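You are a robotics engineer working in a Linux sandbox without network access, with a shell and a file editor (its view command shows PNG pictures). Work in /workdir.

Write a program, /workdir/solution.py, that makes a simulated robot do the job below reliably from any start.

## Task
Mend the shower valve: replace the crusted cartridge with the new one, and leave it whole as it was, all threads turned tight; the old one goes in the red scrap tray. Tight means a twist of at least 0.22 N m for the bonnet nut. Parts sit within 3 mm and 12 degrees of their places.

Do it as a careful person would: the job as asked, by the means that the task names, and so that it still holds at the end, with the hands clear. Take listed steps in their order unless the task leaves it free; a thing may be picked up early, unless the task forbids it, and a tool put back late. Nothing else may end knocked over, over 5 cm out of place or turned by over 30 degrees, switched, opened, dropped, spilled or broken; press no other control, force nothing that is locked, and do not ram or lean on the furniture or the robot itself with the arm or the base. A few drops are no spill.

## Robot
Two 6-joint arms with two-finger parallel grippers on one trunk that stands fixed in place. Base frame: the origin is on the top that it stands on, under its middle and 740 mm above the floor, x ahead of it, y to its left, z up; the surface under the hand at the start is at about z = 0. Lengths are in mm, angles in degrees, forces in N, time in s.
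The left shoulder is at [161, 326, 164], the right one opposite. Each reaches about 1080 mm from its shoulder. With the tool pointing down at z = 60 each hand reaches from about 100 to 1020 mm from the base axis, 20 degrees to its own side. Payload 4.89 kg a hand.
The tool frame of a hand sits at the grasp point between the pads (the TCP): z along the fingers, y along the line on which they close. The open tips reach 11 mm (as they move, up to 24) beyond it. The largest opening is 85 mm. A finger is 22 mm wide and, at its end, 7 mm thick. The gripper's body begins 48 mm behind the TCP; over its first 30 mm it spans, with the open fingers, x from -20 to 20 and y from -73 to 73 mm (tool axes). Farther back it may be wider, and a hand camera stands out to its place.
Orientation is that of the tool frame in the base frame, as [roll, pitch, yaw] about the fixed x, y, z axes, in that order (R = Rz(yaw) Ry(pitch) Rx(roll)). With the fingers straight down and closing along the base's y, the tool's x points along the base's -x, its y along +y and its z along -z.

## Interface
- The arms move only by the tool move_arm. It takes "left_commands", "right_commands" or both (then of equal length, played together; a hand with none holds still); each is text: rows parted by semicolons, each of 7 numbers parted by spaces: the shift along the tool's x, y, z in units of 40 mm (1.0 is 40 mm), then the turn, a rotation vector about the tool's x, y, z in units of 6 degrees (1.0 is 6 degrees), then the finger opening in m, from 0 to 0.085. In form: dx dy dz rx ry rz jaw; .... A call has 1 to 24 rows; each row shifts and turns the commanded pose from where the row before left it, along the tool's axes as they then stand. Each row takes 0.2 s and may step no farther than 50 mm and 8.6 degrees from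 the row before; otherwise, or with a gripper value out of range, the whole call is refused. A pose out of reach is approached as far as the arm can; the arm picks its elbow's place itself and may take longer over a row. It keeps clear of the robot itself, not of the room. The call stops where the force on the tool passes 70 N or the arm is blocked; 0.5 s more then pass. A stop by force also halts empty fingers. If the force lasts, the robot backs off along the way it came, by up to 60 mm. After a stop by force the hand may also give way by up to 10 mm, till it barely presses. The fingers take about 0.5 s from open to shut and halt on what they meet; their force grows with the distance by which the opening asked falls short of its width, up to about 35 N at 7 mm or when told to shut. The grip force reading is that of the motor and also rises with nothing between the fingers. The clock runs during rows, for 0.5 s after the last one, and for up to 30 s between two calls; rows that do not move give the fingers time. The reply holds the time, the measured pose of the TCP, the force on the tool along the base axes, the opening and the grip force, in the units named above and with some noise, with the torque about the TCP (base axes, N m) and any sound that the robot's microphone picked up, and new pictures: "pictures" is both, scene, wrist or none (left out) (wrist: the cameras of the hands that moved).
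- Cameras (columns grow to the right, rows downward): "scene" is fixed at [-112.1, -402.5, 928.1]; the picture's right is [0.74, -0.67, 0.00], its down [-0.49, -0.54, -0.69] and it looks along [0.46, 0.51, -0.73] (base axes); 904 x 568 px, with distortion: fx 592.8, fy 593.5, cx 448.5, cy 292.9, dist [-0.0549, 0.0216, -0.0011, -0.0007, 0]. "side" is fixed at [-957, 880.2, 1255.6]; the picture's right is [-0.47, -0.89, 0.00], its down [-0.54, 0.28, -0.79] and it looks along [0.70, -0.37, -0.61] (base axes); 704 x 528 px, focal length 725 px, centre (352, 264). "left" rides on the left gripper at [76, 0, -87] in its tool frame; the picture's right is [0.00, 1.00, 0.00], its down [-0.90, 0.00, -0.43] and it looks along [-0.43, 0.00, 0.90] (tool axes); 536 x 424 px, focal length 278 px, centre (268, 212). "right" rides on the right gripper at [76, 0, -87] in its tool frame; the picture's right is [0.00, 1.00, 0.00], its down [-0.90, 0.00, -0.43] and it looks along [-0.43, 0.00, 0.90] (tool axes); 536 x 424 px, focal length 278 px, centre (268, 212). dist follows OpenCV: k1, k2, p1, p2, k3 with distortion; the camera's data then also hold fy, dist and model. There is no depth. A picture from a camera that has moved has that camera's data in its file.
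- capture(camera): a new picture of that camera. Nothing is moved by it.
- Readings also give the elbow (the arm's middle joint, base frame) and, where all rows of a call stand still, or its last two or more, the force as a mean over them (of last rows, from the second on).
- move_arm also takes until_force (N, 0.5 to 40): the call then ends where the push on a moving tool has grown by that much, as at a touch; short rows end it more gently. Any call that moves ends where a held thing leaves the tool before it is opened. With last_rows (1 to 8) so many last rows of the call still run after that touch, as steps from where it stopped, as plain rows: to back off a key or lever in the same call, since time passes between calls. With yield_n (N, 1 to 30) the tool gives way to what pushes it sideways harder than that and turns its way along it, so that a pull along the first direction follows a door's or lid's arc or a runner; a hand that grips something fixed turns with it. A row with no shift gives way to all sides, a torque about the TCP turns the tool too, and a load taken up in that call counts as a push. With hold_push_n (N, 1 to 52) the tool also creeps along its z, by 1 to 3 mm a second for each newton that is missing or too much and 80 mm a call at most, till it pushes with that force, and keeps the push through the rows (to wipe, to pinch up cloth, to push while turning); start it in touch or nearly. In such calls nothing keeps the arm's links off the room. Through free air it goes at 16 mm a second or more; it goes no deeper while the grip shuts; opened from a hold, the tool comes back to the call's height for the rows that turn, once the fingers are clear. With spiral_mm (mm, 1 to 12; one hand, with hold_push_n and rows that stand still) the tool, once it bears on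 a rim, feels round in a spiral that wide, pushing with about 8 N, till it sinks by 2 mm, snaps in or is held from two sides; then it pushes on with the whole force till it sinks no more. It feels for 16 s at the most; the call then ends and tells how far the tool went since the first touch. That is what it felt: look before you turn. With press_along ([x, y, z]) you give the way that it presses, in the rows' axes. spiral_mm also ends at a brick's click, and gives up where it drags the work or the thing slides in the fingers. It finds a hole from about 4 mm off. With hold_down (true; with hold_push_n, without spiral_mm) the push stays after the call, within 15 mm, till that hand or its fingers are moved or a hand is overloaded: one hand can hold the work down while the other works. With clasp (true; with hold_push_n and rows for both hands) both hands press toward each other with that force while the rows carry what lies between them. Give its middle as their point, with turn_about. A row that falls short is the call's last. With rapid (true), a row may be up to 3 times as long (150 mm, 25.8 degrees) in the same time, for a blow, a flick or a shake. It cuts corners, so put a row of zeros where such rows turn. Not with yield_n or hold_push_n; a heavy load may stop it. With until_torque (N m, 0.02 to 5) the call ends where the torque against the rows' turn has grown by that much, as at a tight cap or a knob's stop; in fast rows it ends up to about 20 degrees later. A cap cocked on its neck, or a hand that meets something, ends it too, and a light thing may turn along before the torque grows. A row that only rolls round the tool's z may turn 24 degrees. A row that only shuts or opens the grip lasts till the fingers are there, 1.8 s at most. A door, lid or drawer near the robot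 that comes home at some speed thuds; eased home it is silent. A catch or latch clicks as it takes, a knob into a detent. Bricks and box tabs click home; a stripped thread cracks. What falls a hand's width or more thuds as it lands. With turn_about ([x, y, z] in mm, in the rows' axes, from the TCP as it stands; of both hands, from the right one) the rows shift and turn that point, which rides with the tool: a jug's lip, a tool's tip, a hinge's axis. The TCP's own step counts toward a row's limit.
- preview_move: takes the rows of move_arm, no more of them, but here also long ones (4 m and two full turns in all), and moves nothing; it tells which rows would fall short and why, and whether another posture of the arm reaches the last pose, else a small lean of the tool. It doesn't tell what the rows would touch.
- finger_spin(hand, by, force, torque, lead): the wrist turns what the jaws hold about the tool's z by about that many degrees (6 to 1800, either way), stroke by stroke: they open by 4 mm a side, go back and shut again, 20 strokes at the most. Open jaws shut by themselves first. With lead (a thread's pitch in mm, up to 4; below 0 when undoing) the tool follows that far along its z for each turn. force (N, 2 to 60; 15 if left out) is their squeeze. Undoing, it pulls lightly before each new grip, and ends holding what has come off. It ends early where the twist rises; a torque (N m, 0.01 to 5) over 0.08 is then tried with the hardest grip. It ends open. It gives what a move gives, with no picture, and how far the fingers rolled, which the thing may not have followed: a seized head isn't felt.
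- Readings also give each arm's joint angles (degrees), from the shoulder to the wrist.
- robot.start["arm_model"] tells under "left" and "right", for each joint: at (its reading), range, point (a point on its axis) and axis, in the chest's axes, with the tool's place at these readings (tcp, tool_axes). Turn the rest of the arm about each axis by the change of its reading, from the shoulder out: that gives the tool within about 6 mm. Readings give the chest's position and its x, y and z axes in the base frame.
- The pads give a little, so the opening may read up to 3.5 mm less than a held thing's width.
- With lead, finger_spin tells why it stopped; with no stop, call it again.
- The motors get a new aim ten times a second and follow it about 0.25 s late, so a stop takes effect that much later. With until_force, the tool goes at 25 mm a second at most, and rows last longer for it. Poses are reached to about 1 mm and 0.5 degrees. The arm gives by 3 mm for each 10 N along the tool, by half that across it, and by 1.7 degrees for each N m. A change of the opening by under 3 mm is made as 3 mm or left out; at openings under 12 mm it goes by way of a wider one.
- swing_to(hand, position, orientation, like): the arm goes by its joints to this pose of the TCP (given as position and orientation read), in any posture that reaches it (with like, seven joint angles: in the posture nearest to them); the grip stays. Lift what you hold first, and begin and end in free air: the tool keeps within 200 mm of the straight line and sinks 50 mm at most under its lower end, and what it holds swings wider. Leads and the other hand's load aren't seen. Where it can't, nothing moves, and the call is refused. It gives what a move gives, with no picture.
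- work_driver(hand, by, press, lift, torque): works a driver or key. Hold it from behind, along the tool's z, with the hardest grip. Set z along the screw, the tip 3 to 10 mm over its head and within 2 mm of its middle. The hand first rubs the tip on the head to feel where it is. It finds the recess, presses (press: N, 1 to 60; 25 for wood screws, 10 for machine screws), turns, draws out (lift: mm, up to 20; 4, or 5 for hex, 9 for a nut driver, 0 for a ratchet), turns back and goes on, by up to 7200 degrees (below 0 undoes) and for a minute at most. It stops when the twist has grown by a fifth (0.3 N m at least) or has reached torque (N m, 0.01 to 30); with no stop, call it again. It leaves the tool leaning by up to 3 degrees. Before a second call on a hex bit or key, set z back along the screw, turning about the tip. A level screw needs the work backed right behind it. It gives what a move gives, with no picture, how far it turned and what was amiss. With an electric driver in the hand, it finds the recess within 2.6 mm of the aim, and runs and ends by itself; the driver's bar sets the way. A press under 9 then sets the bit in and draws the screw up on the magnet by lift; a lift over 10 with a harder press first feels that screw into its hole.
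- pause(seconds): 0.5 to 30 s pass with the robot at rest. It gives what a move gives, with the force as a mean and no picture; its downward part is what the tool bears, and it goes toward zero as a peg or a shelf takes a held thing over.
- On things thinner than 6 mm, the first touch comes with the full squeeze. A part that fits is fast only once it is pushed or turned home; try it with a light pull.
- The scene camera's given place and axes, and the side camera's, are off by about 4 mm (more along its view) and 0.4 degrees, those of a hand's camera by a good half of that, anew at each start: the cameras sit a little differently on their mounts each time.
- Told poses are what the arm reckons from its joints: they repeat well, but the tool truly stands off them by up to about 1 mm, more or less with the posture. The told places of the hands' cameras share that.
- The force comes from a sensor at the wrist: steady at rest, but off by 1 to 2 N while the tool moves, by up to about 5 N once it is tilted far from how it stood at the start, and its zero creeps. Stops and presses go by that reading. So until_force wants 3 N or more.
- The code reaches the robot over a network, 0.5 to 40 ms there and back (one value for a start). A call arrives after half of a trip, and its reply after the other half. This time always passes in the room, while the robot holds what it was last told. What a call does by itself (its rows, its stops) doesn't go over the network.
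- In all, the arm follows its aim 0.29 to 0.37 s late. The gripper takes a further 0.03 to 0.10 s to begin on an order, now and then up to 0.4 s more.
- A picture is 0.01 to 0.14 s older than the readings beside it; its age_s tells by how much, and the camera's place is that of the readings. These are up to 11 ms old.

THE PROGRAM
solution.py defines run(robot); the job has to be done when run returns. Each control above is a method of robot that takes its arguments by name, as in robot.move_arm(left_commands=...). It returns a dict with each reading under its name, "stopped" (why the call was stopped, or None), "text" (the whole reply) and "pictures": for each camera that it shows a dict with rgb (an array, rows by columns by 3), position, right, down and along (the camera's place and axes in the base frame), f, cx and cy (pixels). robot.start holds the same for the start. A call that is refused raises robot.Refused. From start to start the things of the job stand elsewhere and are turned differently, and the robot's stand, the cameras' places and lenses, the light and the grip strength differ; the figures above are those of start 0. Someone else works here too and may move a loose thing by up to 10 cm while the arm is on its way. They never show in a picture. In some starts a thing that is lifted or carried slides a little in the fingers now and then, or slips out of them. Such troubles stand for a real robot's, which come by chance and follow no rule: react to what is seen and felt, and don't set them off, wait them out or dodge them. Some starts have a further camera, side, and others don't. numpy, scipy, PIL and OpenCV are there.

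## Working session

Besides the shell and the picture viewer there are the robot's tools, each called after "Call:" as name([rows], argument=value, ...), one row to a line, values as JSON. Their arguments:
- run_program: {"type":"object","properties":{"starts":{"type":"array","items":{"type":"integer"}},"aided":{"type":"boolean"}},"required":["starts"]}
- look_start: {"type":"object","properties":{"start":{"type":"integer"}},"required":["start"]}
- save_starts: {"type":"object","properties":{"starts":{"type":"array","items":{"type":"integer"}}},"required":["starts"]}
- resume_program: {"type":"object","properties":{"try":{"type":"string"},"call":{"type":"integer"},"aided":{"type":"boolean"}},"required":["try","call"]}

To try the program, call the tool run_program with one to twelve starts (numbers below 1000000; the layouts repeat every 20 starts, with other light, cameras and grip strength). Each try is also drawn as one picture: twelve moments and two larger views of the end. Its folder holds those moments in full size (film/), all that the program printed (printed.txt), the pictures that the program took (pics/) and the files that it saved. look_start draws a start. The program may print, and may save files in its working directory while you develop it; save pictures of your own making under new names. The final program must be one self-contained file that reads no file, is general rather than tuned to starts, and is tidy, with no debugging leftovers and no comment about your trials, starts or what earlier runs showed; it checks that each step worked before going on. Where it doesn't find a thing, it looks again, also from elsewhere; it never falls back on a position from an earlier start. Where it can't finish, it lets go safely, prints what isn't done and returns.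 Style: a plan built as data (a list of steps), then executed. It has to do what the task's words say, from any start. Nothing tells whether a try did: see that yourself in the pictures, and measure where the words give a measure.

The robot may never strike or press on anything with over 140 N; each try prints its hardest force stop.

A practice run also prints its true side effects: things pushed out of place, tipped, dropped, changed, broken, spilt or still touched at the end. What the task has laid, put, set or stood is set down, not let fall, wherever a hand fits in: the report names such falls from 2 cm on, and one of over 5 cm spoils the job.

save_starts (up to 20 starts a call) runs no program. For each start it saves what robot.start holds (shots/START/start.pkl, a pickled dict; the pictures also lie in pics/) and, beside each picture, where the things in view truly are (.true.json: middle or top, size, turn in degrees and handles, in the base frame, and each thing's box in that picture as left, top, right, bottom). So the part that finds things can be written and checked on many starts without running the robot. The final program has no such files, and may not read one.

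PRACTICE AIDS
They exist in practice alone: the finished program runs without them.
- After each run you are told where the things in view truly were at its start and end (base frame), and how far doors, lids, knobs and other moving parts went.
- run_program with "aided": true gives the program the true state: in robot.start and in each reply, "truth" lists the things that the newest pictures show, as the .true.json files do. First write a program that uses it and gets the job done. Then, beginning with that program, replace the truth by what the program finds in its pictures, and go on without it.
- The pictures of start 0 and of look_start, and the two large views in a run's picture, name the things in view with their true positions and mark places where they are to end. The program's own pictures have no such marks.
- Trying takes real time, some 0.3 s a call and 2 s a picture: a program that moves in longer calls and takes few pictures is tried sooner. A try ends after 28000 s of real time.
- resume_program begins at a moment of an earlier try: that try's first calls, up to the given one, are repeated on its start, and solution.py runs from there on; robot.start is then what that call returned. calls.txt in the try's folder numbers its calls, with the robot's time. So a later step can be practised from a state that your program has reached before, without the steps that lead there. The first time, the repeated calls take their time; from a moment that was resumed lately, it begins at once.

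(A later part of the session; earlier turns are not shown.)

```bash
cd /workdir && ls dev runs | head -100 && cat dev/build.sh && wc -l dev/*.py && cat dev/p1_motion.py
```

```text
dev:
a.png
aided.py
base.py
build.sh
h.py
h2.py
log.py
m4.npy
meas.py
meas2.py
mont.py
o1.txt
o11_0.pkl
o11_10.pkl
o7a.txt
o7b.txt
p1_motion.py
p2_vision.py
p3_job.py
pk.py
scenes0.png
scenes12.png
scenes18.png
scenes6.png
spy.py
t1.py
t10.py
t11.py
t12.py
t13.py
t2.py
t3.py
t4.py
t5.py
t6.py
t7.py
t8.py
t9.py
t_route.py
tri.py
x1.py
x_head.py

runs:
002_start4
003_start4
004_start4
005_start4
006_start4
007_start4
008_start4
009_start4
010_start0
010_start9
011_start0
011_start9
012_start9
013_start0
014_start0
015_start0
016_start9
017_start9
018_start0
019_start1
019_start10
019_start11
019_start12
019_start2
019_start3
019_start5
019_start6
019_start7
019_start8
020_start13
020_start14
020_start15
020_start16
020_start17
020_start18
020_start19
020_start24
021_start24
022_start5
023_start0
023_start12
023_start5
023_start9
#!/bin/bash
cd /workdir; cat dev/p1_motion.py dev/p2_vision.py dev/p3_job.py > solution.py
for f in "$@"; do cat dev/$f.py >> solution.py; done
python3 -c "exec(open('solution.py').read())"
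   152 dev/aided.py
    92 dev/base.py
    63 dev/h.py
     7 dev/h2.py
    69 dev/log.py
    48 dev/meas.py
    33 dev/meas2.py
    16 dev/mont.py
   310 dev/p1_motion.py
   376 dev/p2_vision.py
   689 dev/p3_job.py
    22 dev/pk.py
    27 dev/spy.py
    12 dev/t1.py
    15 dev/t10.py
    17 dev/t11.py
    10 dev/t12.py
     9 dev/t13.py
     9 dev/t2.py
    10 dev/t3.py
    33 dev/t4.py
    18 dev/t5.py
    17 dev/t6.py
    35 dev/t7.py
    15 dev/t8.py
     5 dev/t9.py
    15 dev/t_route.py
    22 dev/tri.py
    18 dev/x1.py
     5 dev/x_head.py
  2169 total
import itertools
from dataclasses import dataclass

import cv2
import numpy as np
from scipy.spatial.transform import Rotation as Rot


class Trouble(Exception):
    """A step did not work; it may be tried again after a new look."""


class OutOfReach(Trouble):
    """The working arm finds no way; the other one may."""


# ---------------------------------------------------------------------------------------------
# Poses: 4 x 4 matrices, in mm and degrees
# ---------------------------------------------------------------------------------------------

DOWN = np.diag([-1.0, 1.0, -1.0, 1.0])      # fingers down, the hand camera on the -x side
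inv = np.linalg.inv
norm = np.linalg.norm


def frame(x=0.0, y=0.0, z=0.0, yaw=0.0):
    c, s = np.cos(np.radians(yaw)), np.sin(np.radians(yaw))
    return np.array([[c, -s, 0, x], [s, c, 0, y], [0, 0, 1, z], [0, 0, 0, 1.0]])


def twist(shift=(0, 0, 0), turn=(0, 0, 0)):
    """The pose with that shift and that rotation vector."""
    T = np.eye(4)
    T[:3, :3], T[:3, 3] = cv2.Rodrigues(np.radians(np.array(turn, float)))[0], shift
    return T


def turn_of(T):
    return Rot.from_matrix(T[:3, :3]).as_rotvec(degrees=True)


def yaw_of(T):
    return np.degrees(np.arctan2(-T[0, 1], T[1, 1]))


def tilt_of(T):
    return np.degrees(np.arccos(np.clip(T[2, 2], -1, 1)))


def lean_of(tools):
    """How far a tool pose, or each of a stack of them, points away from straight down."""
    return np.degrees(np.arccos(np.clip(-tools[..., 2, 2], -1, 1)))


def apply(T, points):
    """Points moved by one pose, or by each of a stack of poses."""
    return np.asarray(points, float) @ np.swapaxes(T[..., :3, :3], -1, -2) + T[..., None, :3, 3]


def raised(T, dz):
    return frame(z=dz) @ T


def wrap(degrees):
    return (degrees + 180) % 360 - 180


def lean_and_yaw(T):
    """A tool pose as a turn about the vertical, followed by a lean away from straight down."""
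    axis = np.cross((0, 0, -1), T[:3, 2])
    lean = axis / max(norm(axis), 1e-9) * lean_of(T)
    return lean, yaw_of(twist(turn=-lean) @ T)


def between(a, b, step=35.0, laps=0):
    """Tool poses from a (left out) to b, one for each row; laps takes the yaw the other way round."""
    (lean_a, yaw_a), (lean_b, yaw_b) = lean_and_yaw(a), lean_and_yaw(b)
    sweep, shift = wrap(yaw_b - yaw_a) + 360 * laps, b[:3, 3] - a[:3, 3]
    n = int(np.ceil(max(1, norm(shift) / step, (abs(sweep) + norm(lean_b - lean_a)) / 8)))
    return [twist(a[:3, 3] + t * shift, lean_a + t * (lean_b - lean_a)) @ frame(yaw=yaw_a + t * sweep) @ DOWN
            for t in np.arange(1, n + 1) / n]


# ---------------------------------------------------------------------------------------------
# Clearance: the robot as balls, the things around it as convex solids
# ---------------------------------------------------------------------------------------------

def solid(T, faces):
    """A convex solid from faces (nx, ny, nz, distance) given in the frame T."""
    faces = np.array(faces, float)
    normals = faces[:, :3] @ T[:3, :3].T
    return normals, faces[:, 3] + normals @ T[:3, 3]


def block(T, x0, x1, y0, y1, z0, z1, more=()):
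    return solid(T, [(-1, 0, 0, -x0), (1, 0, 0, x1), (0, -1, 0, -y0), (0, 1, 0, y1),
                     (0, 0, -1, -z0), (0, 0, 1, z1), *more])


def drum(T, r, z0, z1):
    sides = [(np.cos(a), np.sin(a), 0, r) for a in np.radians(np.arange(0, 360, 30))]
    return solid(T, sides + [(0, 0, -1, -z0), (0, 0, 1, z1)])


def distance_to(shape, points):
    return (points @ shape[0].T - shape[1]).max(-1)


def rod(a, b, radius, n):
    """n balls (x, y, z, radius) from a to b."""
    t = np.linspace(0, 1, n)[:, None]
    centres = np.asarray(a, float)[..., None, :] * (1 - t) + np.asarray(b, float)[..., None, :] * t
    return np.concatenate([centres, np.full(centres.shape[:-1] + (1,), float(radius))], -1)


def gap(balls, others):
    """The smallest distance between two sets of balls, for each pose."""
    apart = norm(balls[..., :, None, :3] - others[..., None, :, :3], axis=-1)
    return (apart - balls[..., :, None, 3] - others[..., None, :, 3]).min((-1, -2))


MAST = np.vstack([rod((0, 0, 30), (0, 0, 70), 50, 2), rod((-85, 0, 105), (70, 0, 105), 30, 6),
                  rod((-17, 0, 118), (-162, 0, 768), 24, 18), rod((-140, 0, 810), (-90, 0, 860), 60, 2)])
UPPER_ARM, FOREARM, WRIST_OFFSET, WRIST_LINK, TOOL_LENGTH, SHOULDER_Z = 425.0, 392.0, 134.0, 100.0, 242.0, 164.0
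ROBOT_MARGIN = 14.0
OPEN = 85.0


def tip_depth(opening):
    """How far the finger tips reach beyond the TCP."""
    return 24.0 - 13.0 * (opening / OPEN) ** 2.7


def hand_balls(opening):
    half, tip = opening / 2, tip_depth(opening)
    balls = [(0, 0, -80, 36), (0, 0, -120, 46), (0, 0, -160, 46), (0, 0, -200, 42),
             (80, 0, -94, 28), (52, 0, -114, 22), (-48, 0, -108, 22)]
    for s in (-1, 1):
        balls += [(x, s * (half + 3.5), tip - z, 5) for x in (-6, 6) for z in (5, 17)]
        balls += [(0, s * (half + 8), tip - 36, 13), (0, s * (half + 13), tip - 56, 17),
                  (0, s * (40 + half * 0.3), -68, 22)]
    return np.array(balls, float)


class Arm:
    """One arm: its kinematics, its readings and its moves."""

    def __init__(self, robot, side):
        self.robot, self.side = robot, side
        self.hand = 1 if side == 'right' else -1
        self.foot = np.array([*robot.start['arm_model'][side]['point'][0][:2], 0.0])
        self.read(robot.start)
        self.aim = self.pose.copy()         # the commanded pose, which the rows start from
        self.jaw = OPEN                     # the commanded opening
        picture = robot.start['pictures'][side]
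        camera = np.eye(4)
        camera[:3] = np.transpose([picture[key] for key in ('right', 'down', 'along', 'position')])
        self.mount = inv(self.pose) @ camera    # the hand camera in the tool frame

    def read(self, reply):
        self.reply = reply
        self.pose = np.eye(4)
        self.pose[:3, :3] = Rot.from_euler('xyz', reply[self.side + '_orientation'], degrees=True).as_matrix()
        self.pose[:3, 3] = reply[self.side + '_position']
        self.force = np.array(reply[self.side + '_ft_force'], float)
        self.torque = np.array(reply[self.side + '_torque'], float)
        self.width = reply[self.side + '_gripper_width']
        return reply

    def heading(self, points):
        d = np.asarray(points, float) - self.foot
        reach = np.maximum(np.hypot(d[..., 0], d[..., 1]), WRIST_OFFSET)
        return np.arctan2(d[..., 1], d[..., 0]) - self.hand * np.arcsin(WRIST_OFFSET / reach)

    def posture(self, poses):
        """For a stack of tool poses: balls of the lower and the outer arm, reachability, wrist roll."""
        along, up = poses[:, :3, 2], np.array([0, 0, 1.0])
        wrist = poses[:, :3, 3] - TOOL_LENGTH * along
        h = self.heading(wrist)
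        ahead = np.stack([np.cos(h), np.sin(h), 0 * h], 1)
        left = np.cross(up, ahead)
        inward = self.hand * left
        link = np.cross(along, left)
        bend = norm(link, axis=1)
        link /= np.maximum(bend, 1e-6)[:, None]
        shoulder = np.broadcast_to(self.foot + SHOULDER_Z * up, wrist.shape)
        knuckle = wrist - WRIST_LINK * link - WRIST_OFFSET * inward
        out, rise = ((knuckle - shoulder) * ahead).sum(1), knuckle[:, 2] - SHOULDER_Z
        span = np.hypot(out, rise)
        lean = np.arctan2(out, rise) - np.arccos(np.clip(
            (UPPER_ARM ** 2 + span ** 2 - FOREARM ** 2) / (2 * UPPER_ARM * span), -1, 1))
        elbow = shoulder + UPPER_ARM * (np.sin(lean)[:, None] * ahead + np.cos(lean)[:, None] * up)
        roll = np.degrees(np.arctan2((poses[:, :3, 1] * link).sum(1), -(poses[:, :3, 0] * link).sum(1)))
        reachable = ((span > 128) & (span < 803) & (abs(roll) < 164) & (bend > 0.3) & (abs(np.degrees(h)) < 160)
                     & (norm((wrist - self.foot)[:, :2], axis=1) > WRIST_OFFSET + 25))
        lower = np.concatenate([
            rod(shoulder - 130 * up, shoulder + 20 * up, 62, 4),
            rod(shoulder + 60 * inward, shoulder + 158 * inward, 61, 4),
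            rod(shoulder + 138 * inward, elbow + 138 * inward, 51, 12)], 1)
        outer = np.concatenate([
            rod(elbow + 27 * inward, elbow + 147 * inward, 56, 4),
            rod(elbow + 7 * inward, knuckle + 7 * inward, 42, 10),
            rod(knuckle - 13 * inward, knuckle + 127 * inward, 41, 4),
            rod(wrist - 110 * link, wrist + 10 * link, 41, 4),
            rod(wrist - 20 * along, wrist + 20 * along, 41, 2)], 1)
        return lower, outer, reachable, roll

    def balls(self, poses, local):
        centres = apply(poses, local[:, :3])
        return np.concatenate([centres, np.broadcast_to(local[:, 3:], centres.shape[:2] + (1,))], -1)

    def body(self):
        poses = self.aim[None]
        return np.concatenate([*self.posture(poses)[:2], self.balls(poses, hand_balls(OPEN))], 1)[0]

    def rows(self, poses):
        rows = []
        for a, b in zip([self.aim, *poses], poses):
            step = inv(a) @ b
            rows.append(' '.join('%.6f' % v for v in (*step[:3, 3] / 40, *turn_of(step) / 6, self.jaw / 1000)))
        return {self.side + '_commands': ';'.join(rows)}

    def allowed(self, poses):
        """Whether the robot itself finds every pose of the path in reach."""
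        stride = int(np.ceil(len(poses) / 24))
        try:
            reply = self.robot.preview_move(**self.rows(poses[::-stride][::-1]))
        except self.robot.Refused:
            return True
        return 'fall short' not in reply['text']

    def play(self, poses, **options):
        """Moves through the poses, one row each. True if the move was stopped."""
        for first in range(0, len(poses), 24):
            part = poses[first:first + 24]
            asked = {k: v for k, v in options.items() if k != 'pictures' or first + 24 >= len(poses)}
            reply = self.read(self.robot.move_arm(**self.rows(part), **asked))
            if 'out of reach' in reply['text']:
                self.aim = self.pose.copy()
                raise Trouble('the %s arm fell short' % self.side)
            if reply['stopped']:
                line, start, self.aim = part[-1][:3, 3] - self.aim[:3, 3], self.aim, self.pose.copy()
                if 'asked' not in reply['stopped']:
                    raise Trouble(reply['stopped'])
                if 'until_force' in options:
                    self.aim = twist((self.pose[:3, 3] - start[:3, 3]) @ line / (line @ line) * line) @ start
                return True
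            self.aim = part[-1].copy()
        return False

    def trust_reading(self):
        """In free air the reading corrects the bookkeeping of the commanded pose."""
        error = inv(self.aim) @ self.pose
        self.aim = self.aim @ twist(error[:3, 3] * (1 if norm(error[:3, 3]) > 2 else 0.6), turn_of(error) * 0.35)

    def line(self, goal, step=35.0, **options):
        return self.play(between(self.aim, goal, step), **options)

    def rest(self, rows=2, **options):
        return self.play([self.aim] * rows, **options)

    def grip(self, opening):
        self.jaw = opening
        self.rest(1)


class Room:
    """What the arms must keep clear of, and the ways round it."""

    def __init__(self, arms):
        self.arms = arms
        self.solids = {}                    # name -> list of convex solids

    def clearance(self, arm, poses, opening=OPEN, load=None, ignore=()):
        """Spare room at each tool pose; negative where the pose will not do."""
        poses = np.asarray(poses)
        lower, outer, reachable, _ = arm.posture(poses)
        local = hand_balls(opening)
        fingers = arm.balls(poses, local)
        hand = fingers if load is None else arm.balls(poses, np.vstack([local, np.c_[load, np.full(len(load), 3.0)]]))
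        whole = np.concatenate([lower[:, 4:], outer, hand], 1)
        others = [MAST] + [other.body() for other in self.arms if other is not arm]
        spare = np.minimum(gap(np.concatenate([outer[:, -6:], hand], 1), lower), gap(whole, np.vstack(others)))
        low = np.concatenate([outer, fingers], 1)
        spare = np.minimum(spare - ROBOT_MARGIN, 6 * ((low[..., 2] - low[..., 3]).min(1) - 1))
        for name, shapes in self.solids.items():
            if name not in ignore:
                for shape in shapes:
                    spare = np.minimum(spare, (distance_to(shape, whole[..., :3]) - whole[..., 3]).min(1) - 4)
        return np.where(reachable, spare, -1000.0)

    def routes(self, arm, goal, opening, load):
        """Clear paths to the goal as lists of legs, the low and short ones first."""
        start = arm.aim
        need = min(8.0, self.clearance(arm, [start, goal], opening, load).min() - 2)
        rise, distance = goal[2, 3] - start[2, 3], norm(goal[:3, 3] - start[:3, 3])
        lifts = [(0, 0)] + [(max(rise, 0) + dz, max(-rise, 0) + dz) for dz in (0, 30, 70, 130, 200, 300)]
        bows = [np.zeros(3)] + [frame(yaw=a)[:3, 0] * size for size in (80, 160, 260) for a in range(0, 360, 45)]
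        for (up, down), bow in sorted(itertools.product(lifts, bows), key=lambda way: min(way[0]) + norm(way[1])):
            a, b = raised(start, up), raised(goal, down)
            for laps in (0, 1, -1):
                cruise = between(a, b, 35 * (distance + 1) / (distance + 1 + np.pi * norm(bow)), laps)
                cruise = [twist(bow * np.sin(np.pi * (k + 1) / len(cruise))) @ T for k, T in enumerate(cruise)]
                legs = [between(start, a)] * int(up > 1) + [cruise] + [between(b, goal)] * int(down > 1)
                path = np.array([start, *itertools.chain(*legs)])
                if abs(np.diff(arm.posture(path)[3])).max() < 60:
                    path = np.concatenate([path[1:], (path[1:] + path[:-1]) / 2])
                    if self.clearance(arm, path, opening, load).min() >= need:
                        yield legs
                    break
```

```bash
cd /workdir && cat dev/p2_vision.py
```

```text
# ---------------------------------------------------------------------------------------------
# Shapes of the things. Each stands on its origin; levers, keys and notches point along -x.
# ---------------------------------------------------------------------------------------------

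GREEN, OTHER, BRASS, BLUE, RED, WOOD, DARK, WHITE, EDGE, CHROME, ANY = 0, 1, 2, 3, 4, 5, 6, 7, 8, -1, -2
EDGE_BINS = 8


def turned(profile, colours, at=np.eye(4), sides=36):
    """A convex piece from its profile of (radius, z), with a colour for each band."""
    a = (np.arange(sides) + 0.5) * 2 * np.pi / sides
    ring = np.c_[np.cos(a), np.sin(a)] / np.cos(np.pi / sides)
    return np.array([apply(at, np.c_[r * ring, np.full(sides, z)]) for r, z in profile]), colours


def rounded(r, z0, z1, colour, at=np.eye(4), sides=36):
    return turned([(0, z0), (r, z0), (r, z1), (0, z1)], [colour] * 3, at, sides)


def prism(lower, upper, colour):
    """A convex piece between two polygons that run anticlockwise as seen from the upper one."""
    lower, upper = np.array(lower, float), np.array(upper, float)
    return np.array([0 * lower + lower.mean(0), lower, upper, 0 * upper + upper.mean(0)]), [colour] * 3


def bar(x0, x1, y0, y1, z0, z1, colour):
    return prism(*([(x0, y0, z), (x1, y0, z), (x1, y1, z), (x0, y1, z)] for z in (z0, z1)), colour)


def hidden_by(shape, points, eye, inset=0.25):
    """Which points the convex solid hides from the eye."""
    room = shape[1] - inset - points @ shape[0].T
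    rate = (eye - points) @ shape[0].T
    t = room / np.where(abs(rate) < 1e-9, 1e-9, rate)
    return np.where(rate < 0, t, 0).max(1).clip(0) < np.where(rate >= 0, t, 1).min(1).clip(None, 1)


class Shape:
    """Samples of the faces and edges of convex pieces, and what a camera sees of them."""

    def __init__(self, pieces, spacing=3.0):
        self.spacing, self.hulls = spacing, []
        faces, edges = [], []
        for rings, colours in pieces:
            low, high = rings[:-1], rings[1:]
            low2, high2 = np.roll(low, -1, 1), np.roll(high, -1, 1)
            normals = np.cross(high2 - low, high - low2) / 2
            areas = norm(normals, axis=2)
            normals /= areas[..., None]
            planes = np.c_[normals.reshape(-1, 3), (normals * low).sum(2).ravel()]
            planes = planes[np.unique(planes.round(2) + 0.0, axis=0, return_index=True)[1]]
            self.hulls.append((planes[:, :3], planes[:, 3]))
            for i, j in np.ndindex(areas.shape):
                a, b, c, d = low[i, j], low2[i, j], high[i, j], high2[i, j]
                across, along = self.steps(max(norm(b - a), norm(d - c)), 1.5), self.steps(norm(c - a), 1.5)
                for u, v in itertools.product(across, along):
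                    share = 2 * ((1 - v) * norm(b - a) + v * norm(d - c)) / (norm(b - a) + norm(d - c))
                    faces.append([*(1 - v) * (a + u * (b - a)) + v * (c + u * (d - c)), *normals[i, j], colours[i],
                                  share * areas[i, j] / len(across) / len(along)])
                for end, other in ((c, (i, j - 1)), (b, (i - 1, j)))[:2 if i else 1]:
                    steps = self.steps(norm(end - a), 1)
                    edges += [[*a + t * (end - a), *(end - a) / len(steps), *normals[i, j], *normals[other],
                               colours[i], colours[other[0]]] for t in steps]
        self.faces, self.edges = np.array(faces), np.array(edges)
        self.corners = np.unique(np.vstack([rings.reshape(-1, 3) for rings, _ in pieces]).round(2), axis=0)
        self.middle = (self.corners.min(0) + self.corners.max(0)) / 2

    def resting(self, turn):
        """The pose with that turn whose middle is over the origin and whose lowest point is at z = 0."""
        x, y, _ = apply(turn, [self.middle])[0]
        return frame(-x, -y, -apply(turn, self.corners)[:, 2].min()) @ turn

    def steps(self, length, scale):
        n = int(np.ceil(length / self.spacing / scale))
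        return (np.arange(n) + 0.5) / n

    def shown(self, points, eye):
        return ~np.any([hidden_by(hull, points, eye) for hull in self.hulls], 0)

    @staticmethod
    def looks(colours, normals, rays, up):
        """Chrome that mirrors the bench looks green; chrome that mirrors the room does not."""
        mirrored = (2 * (normals * rays).sum(1)[:, None] * normals - rays) @ up
        return np.where(colours == CHROME, np.where(mirrored > 0.05, OTHER, ANY), colours).astype(int)

    def contour(self, pose, eye):
        """The visible edges: points, steps along them, the colours on both sides, outward directions."""
        eye, up = apply(inv(pose), [eye])[0], pose[2, :3]
        points, steps, n1, n2, (c1, c2) = *np.split(self.edges[:, :12], 4, 1), self.edges[:, 12:].T
        rays = (eye - points) / norm(eye - points, axis=1)[:, None]
        front1, front2 = (n1 * rays).sum(1) > 0, (n2 * rays).sum(1) > 0
        c1, c2 = (np.where(front, self.looks(c, n, rays, up), ANY) for front, c, n in ((front1, c1, n1), (front2, c2, n2)))
        crease = front1 & front2 & (((n1 * n2).sum(1) < 0.87) | (self.edges[:, 12] != self.edges[:, 13]))
        keep = np.flatnonzero(((front1 != front2) | crease) & ((c1 != ANY) | (c2 != ANY)))
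        keep = keep[self.shown(points[keep], eye)]
        points, steps, rays = points[keep], steps[keep], rays[keep]
        outward = np.cross(steps, rays)
        lengths = norm(outward, axis=1)
        outward *= (np.sign((outward * (n1 + n2)[keep]).sum(1)) / np.maximum(lengths, 1e-6))[:, None]
        beside = points + self.spacing * outward
        outline = ~crease[keep] & self.shown(beside + 2 * (points - eye), eye)
        weights = lengths * np.where(crease[keep] & (c1 == c2)[keep], 0.35, 1)
        return apply(pose, points), steps @ pose[:3, :3].T, weights, apply(pose, beside), outline

    def surface(self, pose, eye):
        """The visible face samples: points, colours and apparent areas."""
        eye = apply(inv(pose), [eye])[0]
        points, normals, (colours, areas) = self.faces[:, :3], self.faces[:, 3:6], self.faces[:, 6:].T
        rays = (eye - points) / norm(eye - points, axis=1)[:, None]
        colours, areas = self.looks(colours, normals, rays, pose[2, :3]), areas * (normals * rays).sum(1)
        keep = np.flatnonzero((areas > 0) & (colours != ANY))
        keep = keep[::1 + len(keep) // 400]
        keep = keep[self.shown(points[keep], eye)]
        return apply(pose, points[keep]), colours[keep], areas[keep]


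def cartridge(body, band, stem):
    return Shape([
        turned([(0, 0), (15.5, 0), (17.5, 2), (17.5, 13.2), (17.5, 45.5), (16, 46.2), (0, 46.2)],
               [body, body, band, body, body, body]),
        turned([(0, 45), (10.5, 45), (10.5, 61.1), (9, 61.8), (0, 61.8)], [body] * 4, sides=24),
        turned([(0, 61), (4.45, 61), (4.45, 80.9), (3.05, 82.4), (0, 82.4)], [stem] * 4, sides=4),
        bar(-21, -16, -3.9, 3.9, 21.6, 38, band)])


SHAPES = {
    'handle': Shape([
        turned([(0, 0), (7, 0), (18, 0), (17.4, 26.8), (15, 32.4), (0, 32.4)], [DARK] + [CHROME] * 4),
        prism(*([(-73, -5.3, z), (-15, -7.7, z), (-15, 7.7, z), (-73, 5.3, z)] for z in (20, 28)), CHROME),
        rounded(2.8, 30, 32.6, BLUE, frame(y=-5), 12), rounded(2.8, 30, 32.6, RED, frame(y=5), 12)]),
    'sleeve': Shape([turned([(0, 0), (28, 0), (30, 0), (30, 40.6), (28.5, 43.1), (11.8, 44.3), (0, 44.3)],
                            [ANY, CHROME, CHROME, CHROME, CHROME, ANY])]),
    'nut': Shape([turned([(0, 0), (22.5, 0), (27, 0), (27, 29.8), (25, 32.3), (11.3, 32.3), (0, 32.3)],
                         [ANY, BRASS, BRASS, BRASS, BRASS, ANY])]),
    'old cartridge': cartridge(OTHER, DARK, ANY),
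    'new cartridge': cartridge(WHITE, BLUE, BRASS),
    'valve': Shape([bar(-84.85, 84.85, -119.8, 119.8, 0, 12.3, WOOD), rounded(59.8, 48, 50, DARK, sides=72)], 6),
    'tray': Shape([bar(-80, 80, -65, 65, 0, 30, RED)], 6),
    'leaflet': Shape([prism(*([(0, y, 0), (193, y, 0), (150, y, 265)] for y in (210, -210)), OTHER)], 16),
}


# ---------------------------------------------------------------------------------------------
# Pictures of the hand cameras, and the fitting of shapes to them
# ---------------------------------------------------------------------------------------------

def ramp(values, low, high):
    return np.clip((values - low) / (high - low), 0, 1)


def sample(image, uv, interpolation=cv2.INTER_LINEAR):
    uv = np.asarray(uv, np.float32)
    return cv2.remap(image, uv[..., 0], uv[..., 1], interpolation, borderMode=cv2.BORDER_REPLICATE)


class View:
    """A picture of a hand camera, with a map for each colour and each direction of edges."""

    def __init__(self, arm, picture, robot_balls):
        self.arm, self.tool = arm, arm.pose.copy()
        self.f, self.centre = picture['f'], np.array([picture['cx'], picture['cy']]) - 0.5
        rgb = picture['rgb'].astype(np.float32)
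        self.tones = cv2.GaussianBlur(np.sqrt(rgb + 4), (0, 0), 0.7)
        self.open = np.zeros(rgb.shape[:2], np.uint8)
        self.open[3:-3, 3:-3] = 1
        self.mask_robot(robot_balls, arm.width)
        self.maps = np.array(self.colour_maps(rgb) + self.edge_maps(), np.float32)

    @property
    def camera(self):
        return self.tool @ self.arm.mount

    @property
    def eye(self):
        return self.camera[:3, 3]

    def project(self, points, camera=None):
        local = apply(inv(self.camera if camera is None else camera), points)
        return local[..., :2] / np.maximum(local[..., 2:], 1) * self.f + self.centre

    def pixels(self, uv):
        h, w = self.open.shape
        return np.rint(uv[..., 1].clip(0, h - 1)).astype(int), np.rint(uv[..., 0].clip(0, w - 1)).astype(int)

    def sees(self, points):
        return self.open[self.pixels(self.project(points))] > 0

    def mask_robot(self, balls, opening):
        half, tip = opening / 2, tip_depth(opening)
        outlines = [apply(self.tool, list(itertools.product((-20, 20), (-24, 24), (-50, -85))))]
        for s in (-1, 1):
            for corners in ([(-0.5, tip), (8, tip), (-0.5, tip - 38), (14, tip - 22)],
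                            [(1, tip - 38), (16, tip - 22), (50 - half * 0.4, -52), (55 - half * 0.4, -85), (14 - half, -85)],
                            [(-half, -60), (20, -60), (20, -85), (-half, -85)]):
                outlines.append(apply(self.tool, [(x, s * (half + y), z) for y, z in corners for x in (-11, 12)]))
        around = np.array(list(itertools.product((-1, 0, 1), repeat=3)), float)
        around = around[around.any(1)] / norm(around[around.any(1)], axis=1)[:, None]
        depth = apply(inv(self.camera), balls[:, :3])[:, 2]
        outlines += [ball[:3] + 1.1 * ball[3] * around for ball in balls[depth > balls[:, 3] * 1.2 + 10]]
        for points in outlines:
            cv2.fillConvexPoly(self.open, cv2.convexHull(self.project(points).clip(-3000, 3000).astype(np.int32)), 0)

    def colour_maps(self, rgb):
        r, g, b = np.moveaxis(np.log(cv2.GaussianBlur(rgb, (0, 0), 0.8) + 6), 2, 0)
        warm, cool = r - g, b - g
        greenish = (warm < -0.08) & (cool < -0.08) & (self.open > 0)
        bench = [np.median(c[greenish]) for c in (warm, cool, g)] if greenish.sum() > 3000 else (-0.25, -0.25, 4.7)
        warm, cool, light = warm - bench[0], cool - bench[1], g - bench[2]
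        green = ramp(np.maximum(warm, cool), 0.17, 0.08) * ramp(cool, -0.45, -0.25)
        brass = ramp(warm - cool, 0.4, 0.8) * ramp(cool, -0.1, -0.4)
        blue = ramp(cool - warm, 0.2, 0.5)
        red = ramp(warm, 0.7, 1.0) * ramp(cool, -0.1, 0.1)
        wood = ramp(warm, 0.3, 0.42) * ramp(warm, 0.95, 0.75) * ramp(cool, 0.1, 0)
        dark = ramp(light, -0.2, -0.6) * (1 - green) * (1 - red)
        white = (1 - green) * ramp(abs(warm - cool), 0.4, 0.2) * ramp(light, -0.8, -0.4)
        return [green, 1 - green, brass, blue, red, wood, dark, white]

    def edge_maps(self):
        gx, gy = (cv2.Sobel(self.tones, cv2.CV_32F, *order, scale=1 / 8) for order in ((1, 0), (0, 1)))
        xx, xy, yy = (gx * gx).sum(2), (gx * gy).sum(2), (gy * gy).sum(2)
        maps = []
        for a in np.arange(EDGE_BINS) * np.pi / EDGE_BINS:
            across = (np.sin(a) ** 2 * xx - 2 * np.sin(a) * np.cos(a) * xy + np.cos(a) ** 2 * yy).clip(0)
            response = ramp(np.sqrt(across), 0.12, 0.45) * (across / (xx + yy + 1e-6)) ** 5
            maps.append(cv2.GaussianBlur(cv2.dilate(response.astype(np.float32), np.ones((3, 3))), (0, 0), 0.8))
        return maps

    def directions(self, points, steps):
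        along = self.project(points + 0.1 * steps) - self.project(points)
        return along / np.maximum(norm(along, axis=1), 1e-9)[:, None]

    def find_edges(self, points, steps, reach):
        """The picture's edges nearest to the given ones: places, normals and how distinct they are."""
        uv, along = self.project(points), self.directions(points, steps)
        across = along[:, ::-1] * (1, -1)
        offsets = np.arange(-reach - 0.75, reach + 0.76, 0.25)
        lines = uv[:, None] + offsets[:, None] * across[:, None]
        profile = sum(sample(self.tones, lines + k * along[:, None], cv2.INTER_CUBIC) for k in (-1.5, 0, 1.5)) / 3
        slope, offsets = norm(profile[:, 4:] - profile[:, :-4], axis=2), offsets[2:-2]
        a, b, c = slope[:, :-2], slope[:, 1:-1], slope[:, 2:]
        merit = ((b >= a) & (b > c)) * np.sqrt(b) * np.exp(-0.7 * (offsets[1:-1] / reach) ** 2)
        i, k = np.arange(len(uv)), merit.argmax(1)
        offset = offsets[k + 1] + 0.125 * (a - c)[i, k] / np.minimum((a - 2 * b + c)[i, k], -1e-6)
        trust = ramp(b[i, k], 0.12, 0.5) * (merit[i, k] > 0) * self.open[self.pixels(uv)]
        return uv + np.where(trust > 0, offset, 0)[:, None] * across, across, trust


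def unblocked(points, eye, blockers, inset=0.0):
    return ~np.any([np.zeros(len(points), bool)] + [hidden_by(shape, points, eye, inset) for shape in blockers], 0)


def match(shape, pose, views, shifts=np.zeros((1, 3)), blockers=(), most=400):
    """How well the views show the shape's edges, its colours and the bench round it (0 to 1), for each shift."""
    total, count, whole = np.zeros((3, len(shifts))), np.zeros((3, len(shifts))), np.full((3, 1), 1e-9)
    for view in views:
        points, steps, lengths, beside, outline = shape.contour(pose, view.eye)
        along = view.directions(points, steps)
        bins = np.rint(np.arctan2(along[:, 1], along[:, 0]) / np.pi * EDGE_BINS).astype(int) % EDGE_BINS
        patches, colours, areas = shape.surface(pose, view.eye)
        groups = [(points, EDGE + bins, lengths), (patches, colours, areas / np.sqrt(np.bincount(colours, areas)[colours])),
                  (beside[outline], np.full(outline.sum(), GREEN), lengths[outline])]
        for k, (probes, channels, weights) in enumerate(groups):
            if len(probes) > most:
                picked = np.searchsorted(np.cumsum(weights), (np.arange(most) + 0.5) / most * weights.sum())
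                probes, channels, weights = probes[picked], channels[picked], np.full(most, weights.sum() / most)
            rows, columns = view.pixels(view.project(probes + shifts[:, None]))
            seen = view.open[rows, columns] * (weights * unblocked(probes, view.eye, blockers))
            total[k] += (view.maps[channels, rows, columns] * seen).sum(1)
            count[k] += seen.sum(1)
            whole[k] += weights.sum() / len(views)
    return total / np.maximum(count, 0.45 * whole)


def likeness(shape, pose, views, blockers=()):
    edges, colour, _ = match(shape, pose, views, blockers=blockers)[:, 0]
    return float(edges ** 0.6 * colour ** 0.4)


def fit(shape, pose, views, spread, pivot, blockers=(), reaches=(6, 4, 2.5, 1.5), calibrate=False):
    """The pose that lays the shape's edges on those of the views.

    spread tells how far it may be from the given one, along and about the axes of the frame pivot.
    With calibrate, the mount of the camera is corrected along with it.
    """
    arm, mount, back = views[0].arm, views[0].arm.mount, inv(pivot)
    spread = np.array([*spread, *((3, 3, 3, 0.5, 0.5, 0.5) if calibrate else ())], float)
    x = np.zeros(len(spread))

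    def move(x):
        return pivot @ twist(x[:3], x[3:6]) @ back

    def mounted(x):
        return mount @ twist(x[6:9], x[9:]) if calibrate else mount

    for reach in reaches:
        pairs = []
        for view in views:
            points, steps, lengths, _, _ = shape.contour(move(x) @ pose, view.eye)
            keep = view.sees(points) & unblocked(points, view.eye, blockers)
            if keep.any():
                places, normals, trust = view.find_edges(points[keep], steps[keep], reach)
                pairs.append((view, apply(inv(move(x)), points[keep]), places, normals, trust * lengths[keep] / shape.spacing))
        if not pairs:
            break

        def errors(x):
            return np.concatenate([((view.project(apply(move(x), points), view.tool @ mounted(x)) - places) * normals).sum(1)
                                   for view, points, places, normals, _ in pairs])

        for _ in range(4):
            e = errors(x)
            slopes = np.array([errors(x + 0.01 * d) - e for d in np.eye(len(x))]) / 0.01
            weights = np.concatenate([pair[4] for pair in pairs]) / (1 + (3 * e / reach) ** 2) / (0.5 * reach) ** 2
            x = x - np.linalg.solve((slopes * weights) @ slopes.T + np.diag(spread ** -2), (slopes * weights) @ e + x / spread ** 2)
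        arm.mount = mounted(x)
    return move(x) @ pose


def grid(x0, x1, y0, y1, step, z=0.0):
    return np.array(list(itertools.product(np.arange(x0, x1 + 1e-6, step), np.arange(y0, y1 + 1e-6, step), [z])))


def search(shape, rests, places, views, blockers=(), tries=8):
    """The likeness and the pose of the best fit among the resting poses at the places."""
    for view in views:
        probes = places + (0, 0, apply(rests[0], [shape.middle])[0, 2])
        rows, columns = view.pixels(view.project(probes))
        reach = int(14 * view.f / (view.eye[2] - probes[0, 2])) | 1 if len(places) else 1
        bare = cv2.erode(view.maps[GREEN], np.ones((reach, reach)))[rows, columns] > 0.5
        places = places[~(bare & (view.open[rows, columns] > 0))]
    tiles = np.unique((places[:, :2] - places[:, :2].min(0, initial=1e4)) // (50 * shape.spacing), axis=0, return_inverse=True)[1].ravel()
    rough = []
    for tile in (places[tiles == k] for k in np.unique(tiles)):
        for rest in rests:
            edges, colour, bench = match(shape, twist(tile.mean(0)) @ rest, views, tile - tile.mean(0), most=40)
            scores = (edges + 0.5) * colour * (bench + 0.15)
            rough.append((scores.max(), twist(tile[scores.argmax()]) @ rest))
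    fits = [(0.0, None)]
    for _, pose in sorted(rough, key=lambda found: -found[0])[:tries]:
        pivot = twist(apply(pose, [shape.middle])[0])
        pose = fit(shape, pose, views, (10, 10, 0.5, 0.5, 0.5, 10), pivot, blockers, (8, 5, 3, 2))
        fits.append((likeness(shape, pose, views, blockers), pose))
    return max(fits, key=lambda found: found[0])


def held_pose(shape, pose, view):
    """For a held part: its likeness near the given pose, and the likeness and pose of the best fit after a slide."""
    tool = view.tool

    def refined(pose, spread):
        pivot = twist(apply(pose, [shape.middle])[0] - tool[:3, 3]) @ tool
        pose = fit(shape, pose, [view], spread, pivot, reaches=(5, 3, 2, 1.5))
        return likeness(shape, pose, [view]), pose

    slides = grid(-9, 9, -16.5, 18, 1.5)[:, [0, 2, 1]] @ tool[:3, :3].T
    rough = []
    for swing in range(-18, 19, 6):
        swung = tool @ twist((0, 0, 12), (0, swing, 0)) @ inv(tool) @ pose
        edges, colour, _ = match(shape, swung, [view], slides, most=120)
        scores = edges ** 0.6 * colour ** 0.4
        rough.append((scores.max(), twist(slides[scores.argmax()]) @ swung))
    fits = [refined(start, (3, 0.7, 3, 1, 6, 5)) for _, start in sorted(rough, key=lambda found: -found[0])[:3]]
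    return refined(pose, (1.5, 0.5, 1.5, 0.3, 1.5, 3))[0], max(fits, key=lambda found: found[0])


def key_shows(pose, views, blockers):
    """How blue the views are where the new cartridge would have its key (0 to 1)."""
    probes = np.array([(-21.1, y, z) for y in (-2, 0, 2) for z in (28, 31, 34, 37)] + [(-19.5, y, 38.1) for y in (-2, 0, 2)])
    blue = [np.full(3, 0.3)]
    for view in views:
        points = apply(pose, probes[SHAPES['new cartridge'].shown(probes, apply(inv(pose), [view.eye])[0])])
        points = points[view.sees(points) & unblocked(points, view.eye, blockers)]
        blue.append(view.maps[BLUE][view.pixels(view.project(points))])
    return np.concatenate(blue).mean()
```

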